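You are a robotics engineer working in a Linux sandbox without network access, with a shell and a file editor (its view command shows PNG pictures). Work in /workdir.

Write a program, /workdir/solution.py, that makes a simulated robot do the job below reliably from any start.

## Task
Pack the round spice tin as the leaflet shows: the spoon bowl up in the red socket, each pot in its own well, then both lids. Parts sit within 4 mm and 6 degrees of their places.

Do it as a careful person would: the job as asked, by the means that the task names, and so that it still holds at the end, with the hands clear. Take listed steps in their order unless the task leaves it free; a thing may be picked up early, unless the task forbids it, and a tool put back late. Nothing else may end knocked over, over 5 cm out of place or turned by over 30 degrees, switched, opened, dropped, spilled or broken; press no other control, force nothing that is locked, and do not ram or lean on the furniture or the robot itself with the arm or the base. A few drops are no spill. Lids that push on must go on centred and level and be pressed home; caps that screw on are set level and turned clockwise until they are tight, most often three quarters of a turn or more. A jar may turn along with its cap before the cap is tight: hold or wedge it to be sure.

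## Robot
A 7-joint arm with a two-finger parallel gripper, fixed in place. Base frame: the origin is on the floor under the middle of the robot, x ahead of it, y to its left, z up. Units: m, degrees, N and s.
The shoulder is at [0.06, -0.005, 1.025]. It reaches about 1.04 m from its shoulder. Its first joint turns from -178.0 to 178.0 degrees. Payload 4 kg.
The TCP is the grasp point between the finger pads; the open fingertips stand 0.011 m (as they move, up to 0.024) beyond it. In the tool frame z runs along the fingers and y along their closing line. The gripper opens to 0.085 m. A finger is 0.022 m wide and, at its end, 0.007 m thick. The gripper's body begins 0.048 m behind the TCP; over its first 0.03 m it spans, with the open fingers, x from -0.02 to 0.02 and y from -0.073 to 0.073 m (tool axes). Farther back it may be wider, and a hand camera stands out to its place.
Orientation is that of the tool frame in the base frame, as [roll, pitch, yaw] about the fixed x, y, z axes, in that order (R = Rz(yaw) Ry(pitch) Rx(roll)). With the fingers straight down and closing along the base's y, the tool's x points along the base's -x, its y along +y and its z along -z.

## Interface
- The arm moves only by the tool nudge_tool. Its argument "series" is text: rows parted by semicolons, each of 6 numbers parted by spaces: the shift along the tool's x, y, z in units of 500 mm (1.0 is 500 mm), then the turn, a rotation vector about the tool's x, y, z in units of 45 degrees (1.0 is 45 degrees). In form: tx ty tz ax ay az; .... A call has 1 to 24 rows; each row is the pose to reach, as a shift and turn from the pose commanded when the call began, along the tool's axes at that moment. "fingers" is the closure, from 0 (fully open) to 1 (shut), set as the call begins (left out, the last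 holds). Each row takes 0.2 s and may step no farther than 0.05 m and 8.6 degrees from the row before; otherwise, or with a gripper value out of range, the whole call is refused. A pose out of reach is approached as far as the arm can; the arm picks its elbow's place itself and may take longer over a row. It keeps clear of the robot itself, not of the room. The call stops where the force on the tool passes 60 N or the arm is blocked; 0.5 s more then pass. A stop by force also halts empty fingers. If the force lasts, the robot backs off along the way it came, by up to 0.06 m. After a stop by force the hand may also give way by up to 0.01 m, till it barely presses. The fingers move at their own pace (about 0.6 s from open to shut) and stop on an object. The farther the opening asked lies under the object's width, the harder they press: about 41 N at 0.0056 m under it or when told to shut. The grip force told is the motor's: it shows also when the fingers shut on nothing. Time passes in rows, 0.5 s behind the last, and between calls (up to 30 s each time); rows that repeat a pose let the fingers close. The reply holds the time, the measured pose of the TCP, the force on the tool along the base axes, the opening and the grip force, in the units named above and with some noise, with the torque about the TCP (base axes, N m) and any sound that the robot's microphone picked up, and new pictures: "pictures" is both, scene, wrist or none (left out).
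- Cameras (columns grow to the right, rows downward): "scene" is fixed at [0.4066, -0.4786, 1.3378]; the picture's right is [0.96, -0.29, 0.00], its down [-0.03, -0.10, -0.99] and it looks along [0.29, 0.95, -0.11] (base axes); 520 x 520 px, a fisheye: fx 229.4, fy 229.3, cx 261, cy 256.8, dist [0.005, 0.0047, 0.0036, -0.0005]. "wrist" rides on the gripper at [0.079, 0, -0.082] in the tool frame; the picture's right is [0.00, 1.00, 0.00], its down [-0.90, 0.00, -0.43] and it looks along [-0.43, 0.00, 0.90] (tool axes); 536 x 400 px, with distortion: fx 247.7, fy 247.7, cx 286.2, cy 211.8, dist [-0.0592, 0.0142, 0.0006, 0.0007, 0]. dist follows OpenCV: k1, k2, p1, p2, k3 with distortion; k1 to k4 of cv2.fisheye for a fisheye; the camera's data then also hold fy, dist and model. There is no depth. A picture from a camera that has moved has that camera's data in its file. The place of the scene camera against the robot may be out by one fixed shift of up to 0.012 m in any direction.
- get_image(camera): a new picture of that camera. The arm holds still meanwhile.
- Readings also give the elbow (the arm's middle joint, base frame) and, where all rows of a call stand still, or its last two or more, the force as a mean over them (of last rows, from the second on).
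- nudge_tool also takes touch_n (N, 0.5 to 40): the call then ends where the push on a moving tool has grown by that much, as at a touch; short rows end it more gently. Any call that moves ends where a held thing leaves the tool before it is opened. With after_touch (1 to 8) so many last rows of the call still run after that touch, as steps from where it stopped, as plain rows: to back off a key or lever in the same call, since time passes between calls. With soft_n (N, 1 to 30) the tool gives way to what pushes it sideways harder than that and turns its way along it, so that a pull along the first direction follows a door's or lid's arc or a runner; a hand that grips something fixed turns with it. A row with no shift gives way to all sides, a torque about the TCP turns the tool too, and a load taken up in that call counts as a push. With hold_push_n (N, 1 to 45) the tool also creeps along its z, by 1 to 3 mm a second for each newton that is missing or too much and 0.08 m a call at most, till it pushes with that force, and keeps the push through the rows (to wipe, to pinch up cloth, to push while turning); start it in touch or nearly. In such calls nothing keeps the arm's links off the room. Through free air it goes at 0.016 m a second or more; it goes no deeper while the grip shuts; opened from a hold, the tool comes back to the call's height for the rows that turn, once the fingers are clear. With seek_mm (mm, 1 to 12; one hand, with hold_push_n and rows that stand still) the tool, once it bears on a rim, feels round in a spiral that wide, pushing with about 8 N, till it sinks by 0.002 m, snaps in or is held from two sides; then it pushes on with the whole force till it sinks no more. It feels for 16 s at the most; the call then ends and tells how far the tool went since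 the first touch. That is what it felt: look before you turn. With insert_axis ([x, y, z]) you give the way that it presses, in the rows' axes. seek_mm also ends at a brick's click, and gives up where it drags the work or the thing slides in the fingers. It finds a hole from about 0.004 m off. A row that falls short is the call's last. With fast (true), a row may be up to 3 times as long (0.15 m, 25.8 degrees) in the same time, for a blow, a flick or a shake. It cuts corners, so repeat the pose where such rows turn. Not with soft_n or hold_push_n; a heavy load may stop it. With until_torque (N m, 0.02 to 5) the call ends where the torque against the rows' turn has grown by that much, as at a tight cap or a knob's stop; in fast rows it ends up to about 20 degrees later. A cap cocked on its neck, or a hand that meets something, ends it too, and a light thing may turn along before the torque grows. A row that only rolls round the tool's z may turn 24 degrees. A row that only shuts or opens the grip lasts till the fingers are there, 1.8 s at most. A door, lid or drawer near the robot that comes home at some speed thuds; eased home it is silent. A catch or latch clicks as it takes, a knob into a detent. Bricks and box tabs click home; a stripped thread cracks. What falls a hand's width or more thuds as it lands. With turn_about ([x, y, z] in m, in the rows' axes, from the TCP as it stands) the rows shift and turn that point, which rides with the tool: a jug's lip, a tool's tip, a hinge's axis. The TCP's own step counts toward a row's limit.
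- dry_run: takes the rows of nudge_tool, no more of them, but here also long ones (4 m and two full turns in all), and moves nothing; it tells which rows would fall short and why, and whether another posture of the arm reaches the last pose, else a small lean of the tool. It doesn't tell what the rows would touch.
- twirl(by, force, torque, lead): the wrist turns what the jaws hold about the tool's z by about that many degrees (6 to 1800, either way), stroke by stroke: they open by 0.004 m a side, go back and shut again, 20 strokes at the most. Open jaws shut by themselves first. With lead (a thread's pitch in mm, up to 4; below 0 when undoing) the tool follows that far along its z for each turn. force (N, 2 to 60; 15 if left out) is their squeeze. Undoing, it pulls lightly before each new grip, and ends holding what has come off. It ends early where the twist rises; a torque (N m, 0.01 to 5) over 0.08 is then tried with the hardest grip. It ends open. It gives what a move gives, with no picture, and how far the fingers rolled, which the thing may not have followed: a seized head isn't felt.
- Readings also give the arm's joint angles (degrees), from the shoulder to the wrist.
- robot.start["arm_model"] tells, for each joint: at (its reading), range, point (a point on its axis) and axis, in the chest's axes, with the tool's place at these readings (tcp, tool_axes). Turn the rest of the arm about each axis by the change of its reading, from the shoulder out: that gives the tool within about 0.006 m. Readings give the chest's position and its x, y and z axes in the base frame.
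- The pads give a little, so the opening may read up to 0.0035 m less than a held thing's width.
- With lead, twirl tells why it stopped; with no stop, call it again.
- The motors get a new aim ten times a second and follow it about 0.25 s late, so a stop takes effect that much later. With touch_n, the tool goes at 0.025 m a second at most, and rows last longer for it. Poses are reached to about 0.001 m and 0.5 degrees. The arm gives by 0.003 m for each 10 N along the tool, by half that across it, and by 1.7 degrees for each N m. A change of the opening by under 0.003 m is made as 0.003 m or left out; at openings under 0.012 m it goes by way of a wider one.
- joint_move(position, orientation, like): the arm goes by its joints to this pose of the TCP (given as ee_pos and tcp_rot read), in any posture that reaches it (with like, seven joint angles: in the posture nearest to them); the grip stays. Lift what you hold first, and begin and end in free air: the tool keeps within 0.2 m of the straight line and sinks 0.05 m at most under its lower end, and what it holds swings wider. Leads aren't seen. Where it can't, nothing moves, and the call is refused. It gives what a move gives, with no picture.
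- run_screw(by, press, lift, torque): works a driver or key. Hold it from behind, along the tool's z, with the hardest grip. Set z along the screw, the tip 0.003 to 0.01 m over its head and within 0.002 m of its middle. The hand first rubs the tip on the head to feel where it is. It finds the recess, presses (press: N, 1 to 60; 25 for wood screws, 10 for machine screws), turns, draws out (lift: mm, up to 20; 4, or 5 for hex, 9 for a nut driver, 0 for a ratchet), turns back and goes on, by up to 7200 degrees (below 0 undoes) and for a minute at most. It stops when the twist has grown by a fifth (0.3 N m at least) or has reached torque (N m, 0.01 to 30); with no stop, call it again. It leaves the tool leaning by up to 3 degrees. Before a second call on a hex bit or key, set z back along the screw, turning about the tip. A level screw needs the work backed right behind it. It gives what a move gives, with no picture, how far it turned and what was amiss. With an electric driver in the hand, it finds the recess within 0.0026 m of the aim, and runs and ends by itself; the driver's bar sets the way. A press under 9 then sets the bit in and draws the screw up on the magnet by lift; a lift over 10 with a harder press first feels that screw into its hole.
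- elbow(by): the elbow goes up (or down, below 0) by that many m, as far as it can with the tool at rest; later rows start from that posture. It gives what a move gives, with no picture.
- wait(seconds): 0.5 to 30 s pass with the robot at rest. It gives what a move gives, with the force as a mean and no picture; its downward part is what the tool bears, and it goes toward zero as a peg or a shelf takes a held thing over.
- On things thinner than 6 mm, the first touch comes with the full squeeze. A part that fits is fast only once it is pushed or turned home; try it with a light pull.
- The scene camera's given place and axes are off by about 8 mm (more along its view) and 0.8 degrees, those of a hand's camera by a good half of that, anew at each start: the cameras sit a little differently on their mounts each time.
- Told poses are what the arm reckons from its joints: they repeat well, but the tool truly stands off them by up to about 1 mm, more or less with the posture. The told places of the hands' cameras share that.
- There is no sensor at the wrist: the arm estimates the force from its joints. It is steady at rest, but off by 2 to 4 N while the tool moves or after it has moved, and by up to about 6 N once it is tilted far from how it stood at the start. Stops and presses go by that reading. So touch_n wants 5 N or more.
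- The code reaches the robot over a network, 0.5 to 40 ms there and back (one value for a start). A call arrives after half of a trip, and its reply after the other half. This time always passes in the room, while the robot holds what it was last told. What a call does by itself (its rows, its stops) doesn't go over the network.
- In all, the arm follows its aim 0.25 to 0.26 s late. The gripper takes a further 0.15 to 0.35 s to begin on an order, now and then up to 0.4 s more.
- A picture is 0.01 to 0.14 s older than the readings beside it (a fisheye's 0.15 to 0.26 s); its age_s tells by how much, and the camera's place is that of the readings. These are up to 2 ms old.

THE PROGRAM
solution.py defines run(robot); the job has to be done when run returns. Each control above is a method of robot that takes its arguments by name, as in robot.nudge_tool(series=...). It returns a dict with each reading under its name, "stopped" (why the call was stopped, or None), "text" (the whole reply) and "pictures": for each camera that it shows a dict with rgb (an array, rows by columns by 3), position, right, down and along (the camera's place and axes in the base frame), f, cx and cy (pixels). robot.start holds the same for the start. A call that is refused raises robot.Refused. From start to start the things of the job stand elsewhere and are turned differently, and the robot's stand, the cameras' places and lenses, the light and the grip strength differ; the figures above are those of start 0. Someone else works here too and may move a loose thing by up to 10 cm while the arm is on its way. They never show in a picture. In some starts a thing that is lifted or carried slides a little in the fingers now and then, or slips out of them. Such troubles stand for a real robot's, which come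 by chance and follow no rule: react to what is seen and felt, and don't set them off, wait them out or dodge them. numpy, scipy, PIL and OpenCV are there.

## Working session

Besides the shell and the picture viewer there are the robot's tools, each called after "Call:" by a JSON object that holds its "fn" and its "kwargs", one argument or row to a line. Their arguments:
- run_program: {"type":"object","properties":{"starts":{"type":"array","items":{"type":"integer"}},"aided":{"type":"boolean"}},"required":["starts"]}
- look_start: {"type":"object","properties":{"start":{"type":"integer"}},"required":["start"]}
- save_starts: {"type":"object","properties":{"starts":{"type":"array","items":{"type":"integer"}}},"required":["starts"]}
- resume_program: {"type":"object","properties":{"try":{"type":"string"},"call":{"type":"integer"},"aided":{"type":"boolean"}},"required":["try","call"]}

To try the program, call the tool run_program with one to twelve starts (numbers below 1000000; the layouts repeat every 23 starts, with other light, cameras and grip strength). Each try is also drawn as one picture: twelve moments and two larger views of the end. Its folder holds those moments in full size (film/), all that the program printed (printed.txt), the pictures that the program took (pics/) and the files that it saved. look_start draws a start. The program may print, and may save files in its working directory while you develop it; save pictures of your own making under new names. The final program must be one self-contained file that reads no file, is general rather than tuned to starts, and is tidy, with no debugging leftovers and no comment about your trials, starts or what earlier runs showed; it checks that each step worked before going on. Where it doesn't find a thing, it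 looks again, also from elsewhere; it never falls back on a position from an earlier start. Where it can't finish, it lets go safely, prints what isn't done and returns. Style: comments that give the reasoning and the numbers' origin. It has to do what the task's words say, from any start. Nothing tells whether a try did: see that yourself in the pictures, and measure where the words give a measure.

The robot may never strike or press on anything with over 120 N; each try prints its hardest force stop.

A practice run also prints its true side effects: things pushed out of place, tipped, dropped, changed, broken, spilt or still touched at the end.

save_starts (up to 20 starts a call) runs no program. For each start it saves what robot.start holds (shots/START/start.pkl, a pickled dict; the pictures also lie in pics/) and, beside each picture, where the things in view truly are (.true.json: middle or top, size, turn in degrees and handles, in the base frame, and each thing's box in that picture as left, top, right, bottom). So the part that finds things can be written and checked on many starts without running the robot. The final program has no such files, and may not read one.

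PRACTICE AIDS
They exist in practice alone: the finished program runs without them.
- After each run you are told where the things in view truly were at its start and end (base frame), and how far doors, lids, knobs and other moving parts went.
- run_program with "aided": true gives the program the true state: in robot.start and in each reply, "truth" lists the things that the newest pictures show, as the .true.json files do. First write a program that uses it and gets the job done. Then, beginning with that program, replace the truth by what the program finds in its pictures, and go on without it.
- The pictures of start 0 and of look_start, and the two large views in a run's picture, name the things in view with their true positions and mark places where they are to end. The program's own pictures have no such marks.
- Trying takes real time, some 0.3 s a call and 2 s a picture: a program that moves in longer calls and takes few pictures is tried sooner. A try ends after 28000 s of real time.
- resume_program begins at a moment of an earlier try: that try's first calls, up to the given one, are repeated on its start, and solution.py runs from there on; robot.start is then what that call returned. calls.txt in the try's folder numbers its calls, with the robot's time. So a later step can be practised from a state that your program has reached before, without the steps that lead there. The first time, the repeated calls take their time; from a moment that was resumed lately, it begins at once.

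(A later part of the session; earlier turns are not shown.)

```bash
cd /workdir && ls && wc -l src/*.py && cat src/d_scene.py
```

```text
S.pkl
aided.py
ba.py
base.py
cal.py
col.py
core.py
dev.py
e1.py
ed.py
explore1.py
lay.pkl
lf.py
logs.py
m2.pkl
mk.sh
mont.py
mounts.pkl
pics
prof.py
replay.py
rl.py
runs
shots
sm.py
solution.py
sp.py
src
src_v1
src_v2
src_v3
src_v4
src_v5
src_v6
src_v7
start0
sweep.py
sweep2.py
t1.py
t10.py
t11.py
t12.py
t13.py
t14.py
t15.py
t16.py
t17.py
t18.py
t19.py
t2.py
t20.py
t21.py
t22.py
t23.py
t24.py
t25.py
t26.py
t26b.py
t26c.py
t26d.py
t27.py
t28.py
t29.py
t3.py
t30.py
t31.py
t32.py
t33.py
t34.py
t35.py
t36.py
t37.py
t38.py
t39.py
t4.py
t40.py
t41.py
t42.py
t43.py
t44.py
t45.py
t46.py
t47.py
t48.py
t49.py
t5.py
t50.py
t51.py
t52.py
t53.py
t54.py
t6.py
t60.py
t61.py
t62.py
t63.py
t64.py
t65.py
t66.py
t67.py
t68.py
t69.py
t7.py
t70.py
t71.py
t7b.py
t8.py
t9.py
v
x_pot.py
x_spoon.py
x_turn.py
  174 src/a_base.py
  301 src/b_vision.py
  120 src/c_things.py
  433 src/d_scene.py
   99 src/e_arm.py
  408 src/f_job.py
   62 src/z_debug.py
 1597 total


def tips_past(point, depth, width, axes):
    """The tool with those axes whose fingertips, shut on that width, reach `depth` past the point."""
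    return Pose(point - (fingertip(width) - depth) * axes[:, 2], axes)


def knob_grip(kind, side, lean, depth=0.012):
    """The tool that holds a pot or lid, in the thing's frame.

    The knob passes between the pads, and the fingers stay 2 mm off the lid under it.
    """
    sin, cos = abs(np.sin(np.radians(lean))), np.cos(np.radians(lean))
    middle = (kind.knob + 0.002 + 0.011 * sin + max(depth * cos, -kind.radius * cos)) * UP
    return tips_past(middle, depth, kind.width, attitude(side, lean))


def bowl_grip(side, lean, depth=0.009):
    """Likewise for the spoon. The bowl's rim is off the pads' middle, which keeps the knuckles from the tin's wall."""
    axes = attitude(side, lean)
    return tips_past(0.0085 * axes[:, 0] - (0.002, 0, 0), depth, SPOON.width, axes)


def bowl_grips(lean):
    """Ways to take the bowl, each with its width and a cost (see `strain`); the first is as the leaflet has it.

    If the tin stands close by, there is room only for a shallow grip or for one on the bowl's faces.
    """
    for side, width, cost in ((0, SPOON.width, 0), (180, SPOON.width, 100), (90, 0.003, 999), (-90, 0.003, 999)):
        yield bowl_grip(side, lean), width, cost
        yield bowl_grip(side, lean, 0.004), width, cost + 60


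def spoon_turn(grip):
    """The hand fits into the tin one way only, so a spoon that has turned in it goes in turned by this much."""
    return -90 * round(heading(grip) / 90)


def fallen_spoon_grips(tilt, height):
    """Ways to take the spoon from above, each with its width and a cost: it needs a second grip.

    The higher a part lies, the freer it is. Flat on the ground only the handle can be taken, and only squarely.
    """
    for side, slant, roll, down in itertools.product((0, 180), range(-45, 46, 15), (0, 20, -20, 40, -40),
                                                     (0.0, 0.024, 0.034, 0.044)):
        high, width = height - down * np.cos(np.radians(tilt)), HANDLE_WIDTH if down else SPOON.width
        if high > 0.012 or down and not roll and abs(slant) <= 15:
            grip = tips_past(-down * UP, 0.004, width, attitude(side + roll, slant + side - 90))
            yield grip, width, 700 + 3 * (abs(slant) + abs(roll)) - 5000 * high


def fallen_pot_grips(tilt):
    """Ways to take a pot by its body, or by its knob unless that points down; each with its width and a cost.

    It is the easier to stand up, the more the hand comes from the knob's side.
    """
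    for slant, roll, depth in itertools.product(range(-45, 31, 15), (0, 25, -25), (0.01, 0.004)):
        lean = tilt + slant
        cost = (abs(slant) + abs(roll)) / 3 + max(lean - 60, 0) - 1000 * depth
        if lean < 110:
            for middle in (BODY_MIDDLE, BODY_MIDDLE - 0.012 * UP):
                yield tips_past(middle, depth, BODY_WIDTH, attitude(180 + roll, lean)), BODY_WIDTH, cost
            if tilt < 100:
                yield knob_grip(POT, 180 + roll, lean, depth), POT.width, cost + 5


def square(centre, half):
    return centre[:2] - half, centre[:2] + half


def best_of(found):
    """The (pose, support) pair with the most support."""
    return max(found, key=lambda pair: pair[1], default=(None, 0))


def cheapest(plans):
    """The (tool pose, cost) pair with the least cost."""
    return min(plans, key=lambda plan: plan[1])


class Scene:
    """Where things are, as last seen, and which hand poses that allows."""

    def __init__(self):
        self.board = BOARD_HEIGHT
        self.tin = self.leaflet = self.rest = None
        self.poses = {}         # the spoon, pots and lids, wherever they are
        self.homes = {}         # where each stood before the hand touched it; only these may have fallen
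        self.packed = []
        self.chance = np.random.default_rng(0)

    # ------------------------------------------------------------------------------- finding things

    def find_tin(self, views, area):
        """Searches for the rim; the tin's turn stays as it was."""
        pose, score = best_of(fit(views, RIM, pose, (0.002, 0.002, 0.003))
                              for pose in scan(views, RIM, self.board + TIN_HEIGHT, area, 2))
        if score < 0.4:
            return False
        self.tin = Pose(pose.at, self.tin.axes if self.tin else np.eye(3))
        return True

    def follow_tin(self, view, height=0.001):
        """Refines the tin's place; False if it is no longer there."""
        pose, score = fit([view], RIM, self.tin, (0.001, 0.001, height), blurs=(1, 1, 0, 0, 0, 0))
        if score < 0.45 or level(pose.at - self.tin.at) > 0.004:
            return False
        self.tin = pose.at_height(self.tin.at[2])
        return True

    def orient_tin(self, view):
        """The wells give the tin's turn but for sixths of a circle; the red socket settles those."""
        inside = tin_inside(self.packed)
        turns = np.outer(np.arange(-30, 30, 1.5), (0, 0, 0, 0, 0, 1))
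        tin = self.tin @ upright((0, 0, 0), turns[np.argmax(support([view], inside, self.tin, turns, 1)), 5])
        if not self.homes:      # later on the socket may be hidden, and the turn is known
            sixths = [tin @ upright((0, 0, 0), 60 * k) for k in range(6)]
            red = np.array([colour([view], pose(SOCKET_MOUTH + 0.3 * FACE))[0] for pose in sixths])
            red[red > 1] = 0        # hidden
            if red.max() < np.sort(red)[-2] + 0.05:
                return False
            tin = sixths[np.argmax(red)]
        turned, score = fit([view], inside, tin, 0.0005, (0, 0, 1), blurs=(1, 0, 0, 0, 0))
        self.tin = Pose(self.tin.at, turned.axes)
        return score > 0.2

    def find_leaflet(self, views):
        """It stands behind the tin, along the board; the hand has to keep off it."""
        foot = upright((0, 0, self.board - BOARD_THICKNESS))
        places = np.array([(x, y, 0, 0, 0, 0) for x in np.arange(0.6, 0.95, 0.005)
                           for y in np.arange(-0.4, 0.8, 0.007)])
        scores = np.concatenate([support(views, LEAFLET, foot, part, 2) for part in np.array_split(places, 8)])
        foot = foot.shifted(places[np.argmax(scores), :3])
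        self.leaflet = fit(views, LEAFLET, foot, (0.003, 0.003, 0), (0, 0, 1))[0]

    def stands(self, pose, foot, raised=0.008):
        """Whether a thing with its origin there is on the table, the board or something that much higher."""
        return -BOARD_THICKNESS - 0.006 < pose.at[2] - foot - self.board < raised

    def inside(self, pose):
        return level(pose.at - self.tin.at) < 0.096

    def candidates(self, views, name, area, count):
        """Standing things of that kind, with their support. Once handled, it may be askew or on the tin."""
        kind, handled = KINDS[name], name in self.homes
        heights = [self.board + kind.foot - (BOARD_THICKNESS / 2 if kind is POT else 0)]
        heights += [self.tin.at[2] + kind.seat + over for over in (0, kind.entry) if handled]
        found = [fit(views, kind.outline, pose, (0.002, 0.002, 0.004), (3 * handled, 3 * handled, 0))
                 for z in heights for pose in scan(views, kind.outline[:1], z, area, count)]
        return sorted(((pose, score) for pose, score in found
                       if score > 0.27 and self.stands(pose, kind.foot, 0.1 if handled else 0.008)),
                      key=lambda pair: -pair[1])

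    def find_pots(self, views, name, area):
        """Gives each colour to one of the pots in sight, so that all fit best."""
        # An empty well or a fallen pot's bottom is as round as a lid, but scores under 0.2 for its knob.
        found = [(pose, score) for pose, score in self.candidates(views, name, area, 14)
                 if not (self.inside(pose) or name in self.homes) or support(views, POT_TOP[1:], pose)[0] > 0.25]
        found = [f for k, f in enumerate(found) if all(level(f[0].at - g[0].at) > 0.03 for g in found[:k])]
        shades = [colour(views, pose(FACE)) for pose, _ in found]
        # In units of the colours' scatter, a poor outline costs up to 3 and leaving a colour out 4.5.
        doubts = [10 * max(0.57 - score, 0) for _, score in found]
        cost = [[colour_miss(shade, pot) + doubt for shade, doubt in zip(shades, doubts)] + [4.5] * len(WELLS)
                for pot in WELLS]
        return {pot: found[k][0] for pot, k in zip(WELLS, linear_sum_assignment(cost)[1]) if k < len(found)}

    def find_lid(self, views, name, area):
        """Plates and saucers are round too, so the knob has to show as well."""
        pose, score = best_of((pose, score + support(views, KINDS[name].outline[-1:], pose)[0])
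                              for pose, score in self.candidates(views, name, area, 3))
        return {name: pose} if score > 0.75 else {}

    def find_spoon(self, views, name, area):
        """From above the spoon is a mere sliver, so it is looked for in its wooden rest."""
        turns = [turn('z', angle) for angle in range(-40, 50, 10)]
        found = [fit(views, REST, pose, 0.002, (0, 0, 4))
                 for pose in scan(views, REST, self.board + REST_HEIGHT, area, 4, turns)]
        rest, score = best_of((pose, score) for pose, score in found if self.stands(pose, REST_HEIGHT)
                              and colour_miss(colour(views, pose(0.85 * FACE)), 'rest') < 2.5)
        if score < 0.4:
            return {}
        self.rest, pose = rest, rest.at_height(self.board + 0.004 + SPOON.foot)
        if name in self.homes:      # at first it is square to the rest; if it slid back in, it may have turned
            hole = upright((0, 0, -0.038))
            pose, score = best_of(fit(views, SPOON.outline, pose @ Pose(hole.at, turn('yz', angles)) @ hole.inverse(),
                                      (0.0007, 0.0007, 0), (3, 5, 10), hole.at[2])
                                  for angles in itertools.product((-9, 9), range(-90, 90, 30)))
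        return {name: pose} if score > 0.25 else {}       # an empty rest scores up to 0.2

    def past_tin(self, views, inside):
        """The views without those parts in which the tin's wall may hide a thing that is inside it, or outside."""
        rim = self.tin(0.0928 * unit(np.arange(0.0, 360, 15)))
        return [view.variant(seen=view.covered(rim) if inside else ~view.covered(np.r_[rim, rim - TIN_HEIGHT * UP]))
                for view in views]

    def find_fallen(self, views, name, area):
        """A lying thing looks different from each side, so the area is searched in tiles of 9 cm."""
        outline, farthest = (SPOON.held, 0.33) if name == 'spoon' else (LYING_POT, 0.6)
        edges, guesses = [view.brass() if name == 'spoon' else view for view in views], []
        shown = {inside: self.past_tin(edges, inside) for inside in (False, True)}
        tiles = (np.arange(low + 0.04, high, 0.09) for low, high in zip(*area))
        for (view, edged), x, y in itertools.product(zip(views, edges), *tiles):
            over_tin = level((x, y) - self.tin.at[:2]) < 0.12
            for height, tilt in SPOON_FALLS if name == 'spoon' else POT_FALLS + TIN_FALLS * int(over_tin):
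                tile = np.array([x, y, self.board + height])
                eye = view.camera.at - tile
                if level(tile - SHOULDER) > 0.85 or np.linalg.norm(eye) > farthest or level(eye) > 0.8 * eye[2]:
                    continue        # out of reach, too small to tell, or seen at too flat an angle
                turns = [turn('zyz', (180, tilt, side)) for side in range(0, 360, 10)]
                guesses += [along_sight(shown[self.inside(pose)], outline, pose, view.camera.at)
                            for pose in scan([edged], outline, tile[2], square(tile, 0.045), 4, turns, eye)
                            if self.plausible([view], name, pose, 6)]
        guesses.sort(key=lambda pair: -pair[1])
        found = [fit(shown[self.inside(pose)], outline, pose, 0.0015, (4, 4, 0), -0.02) for pose, _ in guesses[:20]]
        # A pot's two ends look alike, but for the knob, which shows unless it points down.
        pose, score = best_of((pose, score) for pose, score in found if self.plausible(views, name, pose, 3)
                              and (name == 'spoon' or pose.tilt > 100 or support(views, outline[-1:], pose)[0] > 0.08))
        # In the open the spoon scores over 0.5, and a wooden edge, which has its hue, up to 0.4.
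        return {name: pose} if score > 0.42 or score > 0.3 and (name in WELLS or self.inside(pose)) else {}

    def plausible(self, views, name, pose, miss):
        """A fallen thing has to show its colour, a pot on its lid's edge; and it is none of the standing pots."""
        def coloured(eye):
            return BOWL if name == 'spoon' else 0.025 * unit(bearing(eye) + np.arange(-50.0, 51, 4)) - 0.003 * UP

        if name in WELLS and pose.tilt > 110:       # with the knob down, a mere sliver of the lid shows
            miss *= 2
        return (any(colour_miss(colour([view], pose(coloured(pose.inverse()(view.camera.at)))), name) < miss
                    for view in views)
                and all(np.linalg.norm(pose(BODY_MIDDLE) - place(BODY_MIDDLE)) > 0.025
                        for other, place in self.others(name).items() if other in WELLS))

    def find(self, views, name, area):
        """Searches the area for that thing; notes it and any other pots that turn up."""
        kind = KINDS[name]
        finder = self.find_pots if kind is POT else self.find_spoon if kind is SPOON else self.find_lid
        found = finder(views, name, area)
        if name in self.homes and name not in found and 'lid' not in name:
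            found.update(self.find_fallen(views, name, area))
        self.poses.update({other: pose for other, pose in found.items() if other not in self.packed})
        return name in found

    def confirm(self, views, name):
        """Refines a thing's pose from close by; False if the newest view doesn't show it there."""
        kind, known, handled = KINDS[name], self.poses[name], name in self.homes
        outline, least = kind.outline, 0.2 if known.tilt > FALLEN or handled and kind is SPOON else 0.35
        if 'lid' not in name:
            views = self.past_tin(views, self.inside(known))
        if known.tilt > FALLEN:
            outline = kind.held if kind is SPOON else LYING_POT
            views = [view.brass() if kind is SPOON else view for view in views]
            pose, _ = fit(views, outline, known, 0.0015, (3, 4, 0), -0.02)
        elif kind is SPOON:
            pose, _ = fit(views, outline, known, (0.0015, 0.0015, 0), (2 * handled,) * 3)
        else:
            pose, _ = fit(views, outline, known, (0.001, 0.001, 0.002), (handled, handled, 0))
        if support(views[-1:], outline, pose)[0] < least or level(pose.at - known.at) > 0.005:
            return False
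        self.poses[name] = pose
        return True

    def goal(self, name):
        """The thing's place in the tin; the spoon's hollow faces the wall, as on the leaflet."""
        at = SOCKET_MOUTH * (1, 1, 0) if name == 'spoon' else well(name) if name in WELLS else np.zeros(3)
        return self.tin @ upright(at + KINDS[name].seat * UP, 180)

    def others(self, name):
        """The poses of the other parts."""
        poses = {**self.poses, **{other: self.goal(other) for other in self.packed}}
        return {other: pose for other, pose in poses.items() if other != name}

    def seated(self, view, name):
        """Whether the view shows a pot or lid in its place. One picture tells height and tilt only for a lid.

        An empty well is as round as a pot, so the knob has to show: it scores over 0.2, a well under.
        """
        goal, outline, is_lid = self.goal(name), KINDS[name].outline, name not in WELLS
        knob = outline[-1:]
        pose, score = fit([view], outline + 2 * knob, goal, (0.0015, 0.0015, 0.002 * is_lid), (is_lid, is_lid, 0))
        return (score > 0.25 and support([view], knob, pose)[0] > 0.2
                and np.linalg.norm(pose.at - goal.at) < 0.0035 and pose.tilt < 3)

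    # ------------------------------------------------------------------------------ choosing poses

    def off_leaflet(self, points):
        q = self.leaflet.inverse()(points)
        front = q @ np.cross(LEAFLET_SLOPE, (0, 1, 0))
        return np.hypot(np.maximum(front, 0), np.maximum(np.abs(q[:, 1]) - LEAFLET_HALF, 0)).min()

    def room(self, tool, hand, name):
        """How far the hand's points stay from everything but the named thing."""
        points = tool(hand)

        def off(centre, inner, outer, top):
            r = level(points - centre)
            return np.hypot(np.maximum(np.maximum(inner - r, r - outer), 0), np.maximum(points[:, 2] - top, 0)).min()

        rim = self.tin.at
        if self.inside(tool):       # there is a ledge, 22 mm down, for the clear lid
            gaps = [off(rim, 0.0928, 0.13, rim[2]), off(rim, 0.089, 0.13, rim[2] - 0.022),
                    off(self.tin(SOCKET_MOUTH), 0, 0.007, rim[2] + SOCKET_MOUTH[2])]
        else:
            gaps = [off(rim, 0, 0.096, rim[2])]
        for other, (at, _) in self.others(name).items():
            kind = KINDS[other]
            gaps += [off(at, 0, kind.radius, at[2] + kind.knob), off(at, 0, kind.width / 2, at[2] + kind.knob + 0.018)]
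        if self.rest:
            q = self.rest.inverse()(points)
            gaps.append(np.linalg.norm(np.maximum(np.c_[np.abs(q[:, :2]) - 0.02, q[:, 2]], 0), axis=1).min())
        ground = points[hand[:, 2] < -0.03, 2].min(initial=np.inf) - self.board      # the fingertips may touch it
        return min(*gaps, ground, self.off_leaflet(points))

    def aloft(self, tool, name=None, grip=None):
        """That pose raised until the hand and what it holds pass well over the tin's rim."""
        hanging = tool.at[2] - tool(hand_points(0.02))[:, 2].min()
        if name:
            hanging = max(hanging, tool.at[2] - (tool @ grip.inverse()).at[2] + KINDS[name].foot)
        return tool.at_height(max(tool.at[2], self.tin.at[2] + hanging + 0.022))

    def strain(self, tool, hand, name, grip, least):
        """A cost for working in that pose, which rises as room or reach get tight.

        All costs count in degrees of needless lean: here 2 for each mm of room short of 8, and 1.5 for
        each mm that the hand has to be drawn in as it rises. The last joint turns to 175 either way.
        """
        if abs(twist(tool)) > 170 or not reachable(tool):
            return np.inf
        high = self.aloft(tool, name, grip)
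        room, drawn_in = self.room(tool, hand, name), level(nearest(high, reachable).at - high.at)
        if room < least or drawn_in > 0.025:
            return np.inf
        return 2000 * max(0.008 - room, 0) + 1500 * drawn_in + abs(twist(tool)) / 15

    def plan_placing(self, name, grip, goal, sides=range(0, 360, 15), least=0.0001, gap=0.0):
        """The cheapest tool pose that puts the held thing at the goal, and its cost."""
        hand = hand_points(max(KINDS[name].width, gap) + RELEASE)
        if name == 'spoon':
            # Pushed onto the socket's floor it would swivel, so it is let go over it, as high as the
            # knuckles need. The socket is 25 mm deep and guides it from there.
            for drop in np.arange(0.0015, 0.014, 0.001):
                tool = goal @ upright(drop * UP, spoon_turn(grip)) @ upright((-SPOON_PLAY, 0, 0)) @ grip
                cost = self.strain(tool, hand, name, grip, least) + 8000 * drop
                if cost < np.inf:
                    break
            return tool, cost
        tools = [goal @ upright((0, 0, 0), side - heading(goal @ grip)) @ grip for side in sides]    # it is round
        return cheapest((tool, self.strain(tool, hand, name, grip, least)) for tool in tools)

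    def plan_setting_down(self, name, grip, gap):
        """The cheapest tool pose that sets the held thing down where it or one like it stood, and its cost."""
        spots, shorts = [self.homes[name]], [0]
        if name in WELLS:
            # The table ends 11 cm short of the line of the lids and the middle pots; a pot keeps well off that edge.
            edge = np.median([pose.at[0] for pose in {**self.poses, **self.homes}.values()]) - 0.11
            spots = [upright(np.maximum(home.at, (edge + 0.04, -np.inf, 0)))
                     for other, home in self.homes.items() if other in WELLS]
            # Taken lying, it may be let go tilted, as it tips over only past 48 degrees; or be laid down
            # again, where there is room for a better grip.
            shorts = [0, 10, 20, 30, 90]
        foot, plans = upright(-KINDS[name].foot * UP), []
        for spot, short in itertools.product(spots, shorts):
            tilted = foot @ Pose(np.zeros(3), spin(-short * grip.axes[:, 1])) @ foot.inverse() @ grip
            tool, cost = self.plan_placing(name, tilted, spot, least=0.004, gap=gap)
            plans.append((tool, cost + 3 * short + abs(leaning(tool))))
        return cheapest(plans)

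    def plan_laying(self, grip):
        """The cheapest tool pose that lays the spoon on the steel lid's flat knob, and its cost.

        Up there a hand that leans by 75 degrees can take it by the bowl, as the socket needs. The
        spoon balances about 15 mm from the bowl's middle, which is put 9 mm beyond the knob's edge.
        """
        hand, next_grip = hand_points(SPOON.width + 2 * RELEASE), bowl_grip(0, -15)
        # However it has rolled in the fingers, it settles flat; so the hand just comes from above.
        grip = upright((0, 0, 0), 180 * (leaning(grip) > 0) - heading(grip)) @ grip
        top = self.poses['steel lid'].at + 0.025 * UP
        spots = [Pose(top + 0.021 * unit(side), turn('zyz', (180, 90, side))) for side in np.arange(0.0, 360, 10)]
        # If no direction suits both grips, it is taken by the handle once more, and squarely then.
        costs = np.array([self.strain((spot @ grip).shifted(0.008 * UP), hand, 'spoon', grip, 0.001)
                          + min(self.strain(spot @ next_grip, hand, 'spoon', next_grip, 0.001), 999) for spot in spots])
        # It may turn as it is let go, so the neighbouring directions count.
        return cheapest(zip((spot @ grip for spot in spots), np.roll(costs, 1) + costs + np.roll(costs, -1)))

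    def plan_dragging(self, name):
        """A tool pose that presses on a fallen thing with shut fingers, and a way toward more room; if any."""
        pose, hand = self.poses[name], hand_points(0)
        # The spoon's bowl, neck or tip, whichever lies low; or the pot's top.
        spots = pose(np.outer((0.006, -0.02, -0.042), UP)) if name == 'spoon' else [pose(BODY_MIDDLE) + POT.radius * UP]
        # The fingers stand upright, or their corner would touch the ground first.
        tools = [tips_past(spot + off * unit(side), 0, 0, attitude(side, 0)) for spot in spots
                 for side, off in itertools.product(np.arange(0.0, 360, 20), (0, 0.007, -0.007))]

        def cost(tool):
            return self.strain(tool, hand, name, pose.inverse() @ tool, 0.001) + 4000 * tool.at[2]

        def room(way):
            return sum(self.room(upright(spot + part * way), BOWL, name) for spot in spots for part in (0.3, 1))

        tools = sorted((tool for tool in tools if cost(tool) < np.inf), key=cost)
        ways = sorted((0.02 if self.inside(pose) else 0.04) * unit(np.arange(0.0, 360, 15)), key=room, reverse=True)
        plans = ((tool, way) for way in ways[:6] for tool in tools if cost(tool.shifted(way)) < np.inf)
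        return next(plans, (None, None))

    def grips(self, name):
        """Ways to hold a thing, each with the width that it has there and what that costs later on."""
        kind, pose = KINDS[name], self.poses[name]
        if pose.tilt > FALLEN:
            height = pose.at[2] - self.board
            ways = fallen_pot_grips(pose.tilt) if kind is POT else fallen_spoon_grips(pose.tilt, height)
            for grip, width, cost in ways:
                yield grip, width, cost + self.chance.uniform(0, 30)       # so that a second attempt differs
            if kind is POT or height < 0.016:       # the fingers would ride over a bowl on the ground
                return
        # A thing stays upright only if the hand leans the same at both ends, and far places need a lean.
        ahead = azimuth(pose.at) - bearing(pose.axes[:, 0])
        for lean in range(-20, 50, 5):
            ways = list(bowl_grips(lean)) if kind is SPOON else [
                (knob_grip(kind, ahead + side, lean), kind.width, 0) for side in range(0, 360, 15)]
            later = self.plan_placing(name, ways[0][0], self.goal(name), least=0.0007)[1]
            # Only a leaning camera sees the tin past the steel lid's edge.
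            later += abs(lean - (25 if kind is STEEL_LID else 0)) + 10 * (lean < 0)
            yield from ((grip, width, cost + later) for grip, width, cost in ways)

    def plan_grasp(self, name):
        """The grip, width and opening that suit both the thing's present place and its goal, if there are any."""
        best = np.inf, None, None, None
        for grip, width, later in sorted(self.grips(name), key=lambda way: way[2]):
            for spare in (0.022, 0.012, RELEASE) if later < best[0] else ():
                cost = self.strain(self.poses[name] @ grip, hand_points(width + spare), name, grip, 0.0005)
                cost += later + 800 * (0.022 - spare)
                if cost < best[0]:
                    best = cost, grip, width, width + spare
        return best[1:]
```

```bash
cd /workdir && cat src/f_job.py
```

```text
# ----------------------------------------------------------------------------------------- the job

# Looks over the table, 0.36 m above it, with the camera straight down; and from elsewhere.
SURVEYS = [[Pose(np.array([x, y, z]), attitude(0, lean)) for y in ys] for x, z, lean, ys in (
    (0.52, 1.14, 24, (-0.15, 0.12, 0.42)), (0.54, 1.07, 22, (0.47, 0.26, 0.02, -0.24)))]


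def aim(point, distance, side, lean, high=12):
    """The tool pose whose camera has the point that many degrees over its axis, clear of the fingers."""
    axes = attitude(side, lean)
    return Pose(point - axes @ (distance * turn('y', high - CAMERA_TILT) @ UP + CAMERA), axes)


class Job:
    """The steps of packing, and what sets things to rights when one goes wrong."""

    def __init__(self, robot):
        self.arm, self.scene = Arm(robot), Scene()
        self.mount, self.white = upright((0, 0, 0)), None
        self.held = self.grip = None        # the thing in the hand, and the tool's pose in its frame
        self.spoon_turn = 0
        self.prepared = False

    # ----------------------------------------------------------------------------------- travelling

    def load_points(self, tool):
        return (tool @ self.grip.inverse())(trace(KINDS[self.held].held, UP + unit(0))[0])

    def allowed(self, tool):
        """For poses on the way: within reach, and with hand and load off the leaflet."""
        points = tool(hand_points(self.arm.gap))
        if self.held:
            points = np.r_[points, self.load_points(tool)]
        return reachable(tool) and (not self.scene.leaflet or self.scene.off_leaflet(points) > 0.015)

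    def aloft(self, tool):
        return self.scene.aloft(tool, self.held, self.grip) if self.scene.tin else tool

    def lift(self):
        high = self.aloft(self.arm.tool)
        if high.at[2] > self.arm.tool.at[2] + 0.005:
            self.arm.move(high, step=0.02, allowed=reachable)

    def travel(self, tool, **options):
        """Straight up first, then across to over that pose. A hand that leans far swings round righted."""
        self.lift()
        for end in (self.arm.tool, tool):
            if abs(leaning(end)) > 47:
                self.arm.move(self.aloft(Pose(end.at, attitude(heading(end), 0))), allowed=self.allowed)
        self.arm.move(self.aloft(tool), allowed=self.allowed, **options)

    # -------------------------------------------------------------------------------------- looking

    def view(self):
        view = View(self.arm.reply, self.mount, self.white)
        self.white = view.white
        return view

    def look_from(self, tool):
        self.travel(tool, gap=None if self.held else OPEN, picture=True)
        return self.view()

    def look_down(self, point, side=0):
        """From 0.24 m straight above the point; a held thing keeps the hand's lean."""
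        side += azimuth(point)
        if not self.held:
            return self.look_from(aim(point, 0.24, side, CAMERA_TILT - 12))
        axes = turn('z', side - heading(self.arm.tool)) @ self.arm.tool.axes
        return self.without_load(self.look_from(Pose(point + 0.28 * UP - axes @ CAMERA - 0.03 * unit(side), axes)))

    def without_load(self, view):
        if self.held in (None, 'clear lid'):
            return view
        return view.variant(seen=~view.covered(self.load_points(view.tool)))

    def prepare(self):
        """Calibrates the camera and finds everything."""
        scene = self.scene
        self.arm.unfold(SURVEYS[0][1])
        # The mount shows only when the hand turns and leans, so it also circles the table's middle.
        circle = [aim(np.array([0.6, 0.12, scene.board]), 0.33, side, lean) for side, lean in
                  ((0, 30), (70, 30), (140, 0), (70, 0), (0, -5), (-70, 30), (-130, 0))]
        replies = []
        for tool in [SURVEYS[0][k] for k in (1, 0, 2)] + circle:
            self.look_from(tool)
            replies.append(self.arm.reply)
        self.mount, meetings = calibrate([View(reply, upright((0, 0, 0)), self.white) for reply in replies])
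        if meetings < 100:      # a furnished room gives several times that
            raise Trouble('the hand camera could not be calibrated')
        advance = camera_advance([View(reply, self.mount, self.white) for reply in replies], self.arm.gap)
        self.mount = self.mount @ upright(advance * UP)
        views = [View(reply, self.mount, self.white) for reply in replies[:3]]
        scene.find_leaflet(views)
        scene.find_tin(views, WORK_AREA)
        self.locate_tin()
        scene.board = scene.tin.at[2] - TIN_HEIGHT
        for name in ('spoon', 'red', 'clear lid', 'steel lid'):
            scene.find(views, name, WORK_AREA)
        self.prepared = True

    def locate_tin(self, first_side=0):
        """Measures the tin's place and turn from straight above it; gives that view."""
        scene = self.scene
        for attempt, side in enumerate((first_side, 0, 60, -60, 0, 90)):
            if scene.tin:
                was = scene.tin.at
                view = self.look_down(was - 0.07 * UP, side)
                if scene.find_tin([view], square(was, 0.13)):
                    if level(scene.tin.at - was) < 0.02 and scene.orient_tin(view):
                        return view
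                    continue
            if not self.held:
                scene.find_tin([self.look_from(tool) for tool in SURVEYS[attempt % 2]], WORK_AREA)
        raise Trouble('the tin was not found')

    def locate(self, name):
        """Finds a thing where it was, else near there, else anywhere; gives views of it from above."""
        scene, last = self.scene, self.scene.poses.get(name)
        lead = last is not None
        for survey in SURVEYS + [None]:
            for _ in range(3):
                if not lead:
                    break
                was = scene.poses[name].at
                views = [self.look_down(was)]
                # Once handled, it may lie at any height and slope, which only slanting looks show.
                for side in (-135, 135) if name in scene.homes else ():
                    with suppress(NoWay):
                        lean = -25 if name == 'spoon' else -5
                        views.append(self.look_from(aim(was, 0.2, azimuth(was) + side, lean, 8)))
                lead = scene.find(views, name, square(was, 0.13))
                if lead and level(scene.poses[name].at - was) < 0.03:
                    return views
            if survey:
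                lead = scene.find([self.look_from(tool) for tool in survey], name, WORK_AREA)
        if last:        # the next attempt begins there again
            scene.poses[name] = last
        raise Trouble('it was not found')

    def follow_load(self, view):
        """Measures how the held thing sits in the fingers, in which it may have slid or turned."""
        kind, pose = KINDS[self.held], view.tool @ self.grip.inverse()
        if kind is SPOON:
            rolled = self.arm.gap < kind.width / 2 and abs(self.grip.axes[1, 1]) > 0.7      # onto its faces
            poses = [pose @ upright((0, 0, 0), yaw) for yaw in ((90, -90) if rolled else (0,))]
            across = 0.001 * np.abs(view.tool.axes[:, 1] @ poses[0].axes)
            pose, score = best_of(fit([view.brass()], kind.held, pose, across + 0.002 * UP, (4, 4, 0),
                                      blurs=(2, 1, 1, 1, 0, 0, 0, 0)) for pose in poses)
        else:
            # One picture shows depth and tilt less well than the grasp did, unless they have changed:
            # it can sink in the fingers, or swing about them, 10 mm up the knob.
            pose = pose @ upright((0, 0, 0), heading(view.tool) - bearing(pose.axes[:, 0]))
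            still, score = fit([view], kind.held, pose, (0.001, 0.0005, 0), blurs=(1, 0, 0, 0, 0))
            slid, better = fit([view], kind.held, pose, (0.0007, 0.0007, 0.003), (2, 5, 0), kind.knob + 0.01)
            pose, score = (slid, better) if better > score + 0.05 else (still, score)
        if score > 0.28:
            self.grip = pose.inverse() @ view.tool
        return score > 0.28

    # --------------------------------------------------------------------------- picking and placing

    def pick(self, name):
        """Finds a thing and lifts it; gives the pose in which it was found."""
        scene = self.scene
        views = self.locate(name)
        grip, width, gap = scene.plan_grasp(name)
        if grip is None:
            self.make_room(name)
            raise Trouble('there was no room or reach for the hand')
        tool = scene.poses[name] @ grip
        self.travel(scene.aloft(tool, name, grip), gap=gap)
        # A last look with the fingertips just over it: it may have been moved meanwhile.
        # By a fallen thing they may come to rest on whatever it lies on.
        over, short = (0.045, 0.009) if scene.poses[name].tilt > FALLEN else (0.032, 0.005)
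        self.arm.move(tool.shifted(over * UP), step=0.025, picture=True)
        if not scene.confirm(views + [self.view()], name):
            raise Trouble('it was not where it had been seen')
        pose = scene.poses[name]
        scene.homes.setdefault(name, pose)
        tool = pose @ grip
        self.arm.move(tool.shifted((over - 0.008) * UP))
        self.arm.feel(tool, 10)
        if np.linalg.norm(self.arm.tool.at - tool.at) > short:
            self.make_room(name)
            raise Trouble('the fingers met something on the way down')
        self.arm.grip(width)
        held = self.arm.tool.inverse() @ scene.poses.pop(name)
        self.held, self.grip = name, Pose(held.at * (1, 0, 1), held.axes).inverse()     # the pads centre it
        if scene.inside(pose) and pose.tilt > FALLEN:       # the tin is too light to be felt coming along
            self.arm.move(tool.shifted(over * UP), step=0.005, picture=True)
            if not scene.follow_tin(self.view()):
                self.arm.feel(tool)
                self.let_go()
                scene.poses[name] = pose
                raise Trouble('it is wedged, and the tin came up with it')
        self.lift()
        return pose

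    def line_up(self, name):
        """Brings the held thing over its place, with both seen in one picture; gives the tool's goal."""
        scene = self.scene
        for _ in range(4):
            tool, cost = scene.plan_placing(name, self.grip, scene.goal(name))
            if cost == np.inf:
                raise Trouble('there is no room or reach for the hand')
            short = 0.06 if name == 'steel lid' else 0       # it hides the tin, so look from short of it
            view = self.look_from(tool.shifted(-short * unit(heading(tool))))
            self.follow_load(view)
            if not scene.follow_tin(self.without_load(view), 0 if short else 0.001):
                self.locate_tin()
                continue
            tool, cost = scene.plan_placing(name, self.grip, scene.goal(name), [heading(tool)])
            if cost < np.inf:
                return tool
        raise Trouble('it could not be lined up')

    def place(self, name):
        """Lowers the held thing by touch, and lets go only once it has sunk to its seat."""
        scene, kind = self.scene, KINDS[name]

        def before_entry(tool, clear):
            """Over the middle of the opening, in which the spoon ends off to one side."""
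            if kind is SPOON:
                tool = tool.shifted(SPOON_PLAY * (tool @ self.grip.inverse()).axes[:, 0])
            return tool.at_height((scene.goal(name) @ self.grip).at[2] + kind.entry + clear)

        # If it catches on an edge it is lifted, lined up afresh, and tried a little to the side.
        for aside in ((0, 0), (0, 0), (0.0015, 0), (-0.0015, 0), (0, 0.0015), (0, -0.0015)):
            tool = self.line_up(name)
            self.arm.move(self.aloft(tool), allowed=reachable)
            self.arm.feel(before_entry(tool, 0.007), 10)
            if self.arm.tool.at[2] > before_entry(tool, 0.015).at[2]:
                continue
            if kind is SPOON:       # its tip swings easily, and shows best just over the socket
                self.arm.move(self.arm.tool, picture=True)
                view = self.view()
                if not (self.follow_load(view) and scene.follow_tin(view)):
                    continue
                tool, cost = scene.plan_placing(name, self.grip, scene.goal(name))
                if cost == np.inf:
                    continue
                self.spoon_turn = spoon_turn(self.grip)
            tool = tool.shifted(np.r_[aside, 0])
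            self.arm.move(before_entry(tool, 0.005), step=0.01)
            self.arm.feel(tool if kind is SPOON else tool.shifted(-0.006 * UP))
            if self.arm.tool.at[2] < tool.at[2] + kind.slack:
                if kind is STEEL_LID:
                    self.arm.press()
                return self.let_go()
        raise Trouble('it would not go in')

    def let_go(self, spare=RELEASE):
        name = self.held
        self.scene.poses[name] = upright((self.arm.tool @ self.grip.inverse()).at)
        self.held = self.grip = None
        self.arm.fingers(max(self.arm.gap, KINDS[name].width) + spare)
        self.lift()

    def put_down(self):
        """Sets the held thing down on a free spot; failing that, right below."""
        scene, cost = self.scene, np.inf
        if self.held == 'spoon' and 'steel lid' in scene.poses:
            tool, cost = scene.plan_laying(self.grip)
            lowest = tool.shifted(-0.003 * UP)      # the spoon would rather swivel than be felt to touch
        if cost == np.inf:
            tool, cost = scene.plan_setting_down(self.held, self.grip, self.arm.gap)
            lowest = (tool if cost < np.inf else self.arm.tool).at_height(scene.board)
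        try:
            self.travel(lowest)
        except NoWay:
            lowest = self.arm.tool.at_height(scene.board)
        self.arm.feel(lowest)
        self.let_go(2 * RELEASE)

    # ------------------------------------------------------------------------------ setting to rights

    def make_room(self, name):
        """Drags the thing to where the hand has more room, if it has fallen."""
        scene, pose = self.scene, self.scene.poses[name]
        tool, way = scene.plan_dragging(name) if pose.tilt > FALLEN else (None, None)
        if tool:
            self.travel(tool, gap=0)
            self.arm.move(tool.shifted(0.03 * UP), step=0.025)
            self.arm.feel(tool.at_height(scene.board))
            scene.poses[name] = pose.shifted(way / 2)
            self.arm.wipe(way)
            self.lift()

    def settle_spoon(self):
        """Whether the spoon stands in the socket. It can lean there by 9 degrees, and is then set upright."""
        scene = self.scene
        for tries_left in (3, 2, 1, 0):
            self.locate_tin()
            grips = [bowl_grip(-self.spoon_turn, lean) for lean in (-10, -5, 0)]
            tool, cost = cheapest(scene.plan_placing('spoon', grip, scene.goal('spoon')) for grip in grips)
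            in_tin = scene.tin.inverse() @ tool
            view = self.look_from(tool)
            if not scene.follow_tin(view):
                continue
            centred = scene.goal('spoon') @ upright((0, 0, 0), self.spoon_turn)
            pose, score = best_of(fit([view.brass()], SPOON.outline, centred @ upright((0, 0, 0), yaw),
                                      (0.0012, 0.0012, 0), (4, 4, 10), -0.022) for yaw in (0, 45, 90, -45))
            if score < 0.33:
                return False
            # The socket's mouth lets the bowl stand 2 mm off; each degree of lean adds 0.4 mm.
            if level(pose.at - centred.at) < 0.0037:
                return True
            if tries_left and cost < np.inf:
                # Led back and forth by its bowl, its handle is wiped upright on the socket's sides.
                back = centred.axes[:, 0]
                off = (pose.at - centred.at) @ back + SPOON_PLAY
                tool = (scene.tin @ in_tin).shifted(max(off, 0) * back)
                self.travel(tool, gap=SPOON.width + RELEASE)
                self.arm.move(tool.shifted(0.02 * UP), step=0.025)
                self.arm.feel(tool, 10)
                self.arm.fingers(0)
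                if self.arm.gap < EMPTY:        # it leans on the wall behind the socket, which looks much the same
                    return False
                for bowl in (2 * SPOON_PLAY, 0):
                    self.arm.move(tool.shifted((bowl - off) * back + 0.0015 * UP), step=0.002)
                self.arm.fingers(SPOON.width + RELEASE)
        raise Trouble('it leans in the socket')

    def recover(self):
        """Leaves the hand empty and high."""
        if self.held and self.arm.holding:
            return self.put_down()
        if self.held:       # the search begins where it fell
            self.scene.poses[self.held] = upright(self.arm.lost_at).at_height(self.scene.homes[self.held].at[2])
        self.held = self.grip = None
        if self.arm.reply['finger_force'] > 1:
            self.arm.fingers(max(self.arm.gap, SPOON.width) + RELEASE)
        self.lift()

    # ---------------------------------------------------------------------------------------- steps

    def check(self, name):
        """Looks over a placed lid or all placed pots. What isn't seated, seen from two sides, is to be done again."""
        scene = self.scene
        doubts = [pot for pot in scene.packed if pot in WELLS] if name in WELLS else [name]
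        for side in (0, 70):
            view = self.locate_tin(side) if name in WELLS else self.look_down(scene.tin.at - 0.07 * UP, side)
            if name == 'clear lid':
                scene.follow_tin(view)
            doubts = [thing for thing in doubts if not scene.seated(view, thing)]
            if not doubts:
                return
        self.reopen(doubts)

    def reopen(self, names):
        for name in names:
            self.scene.packed.remove(name)
            self.scene.poses[name] = self.scene.goal(name)
        raise Trouble('not in place: ' + ', '.join(names))

    def pack(self, name):
        """One attempt at a step; for a thing that has fallen over, it may end with putting it to rights."""
        scene = self.scene
        if name == 'spoon' and name in scene.homes:
            if self.settle_spoon():
                return scene.packed.append(name)
            self.locate('steel lid')        # the spoon may have to be laid on it
        if name == 'clear lid' and name not in scene.homes and not self.settle_spoon():      # before it is covered
            self.reopen(['spoon'])
        tilt = self.pick(name).tilt
        if tilt > FALLEN:
            if name != 'spoon' or abs(leaning(self.grip)) > 40 or abs(tilt - 90) > 8:
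                return self.put_down()
            if tilt < 89:       # it lay level, so a slope in the fit means that it lay hollow up
                self.grip = HOLLOW_UP.inverse() @ self.grip
        self.place(name)
        if name == 'spoon' and not self.settle_spoon():
            raise Trouble('it is not in the socket')
        scene.packed.append(name)
        if name != 'spoon':
            self.check(name)

    def open_steps(self):
        return [name for name in STEPS if name not in self.scene.packed]


def run(robot):
    job, attempts, troubles = Job(robot), Counter(), Counter()

    def attempt(label, action, *arguments):
        attempts[label] += 1
        try:
            action(*arguments)
        except (Trouble, robot.Refused) as trouble:
            troubles[label, str(trouble)] += 1
            print('%s: %s' % (label, trouble))
            return False
        return True

    while job.open_steps():
        step = job.open_steps()[0] if job.prepared else 'first look'
        # A fallen thing may have to be dragged free, set down and taken anew, an attempt each; but a
        # trouble that has come five times won't go away.
        if attempts[step] >= 12 or max(troubles.values(), default=0) >= 5:
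            break
        if not (attempt(step, job.pack, step) if job.prepared else attempt(step, job.prepare)):
            for _ in range(3):
                if attempt('letting go', job.recover):
                    break
    attempt('withdrawing', job.travel, SURVEYS[0][1])
    print('Not done: %s.' % ', '.join(job.open_steps()) if job.open_steps() else 'The tin is packed and closed.')
```

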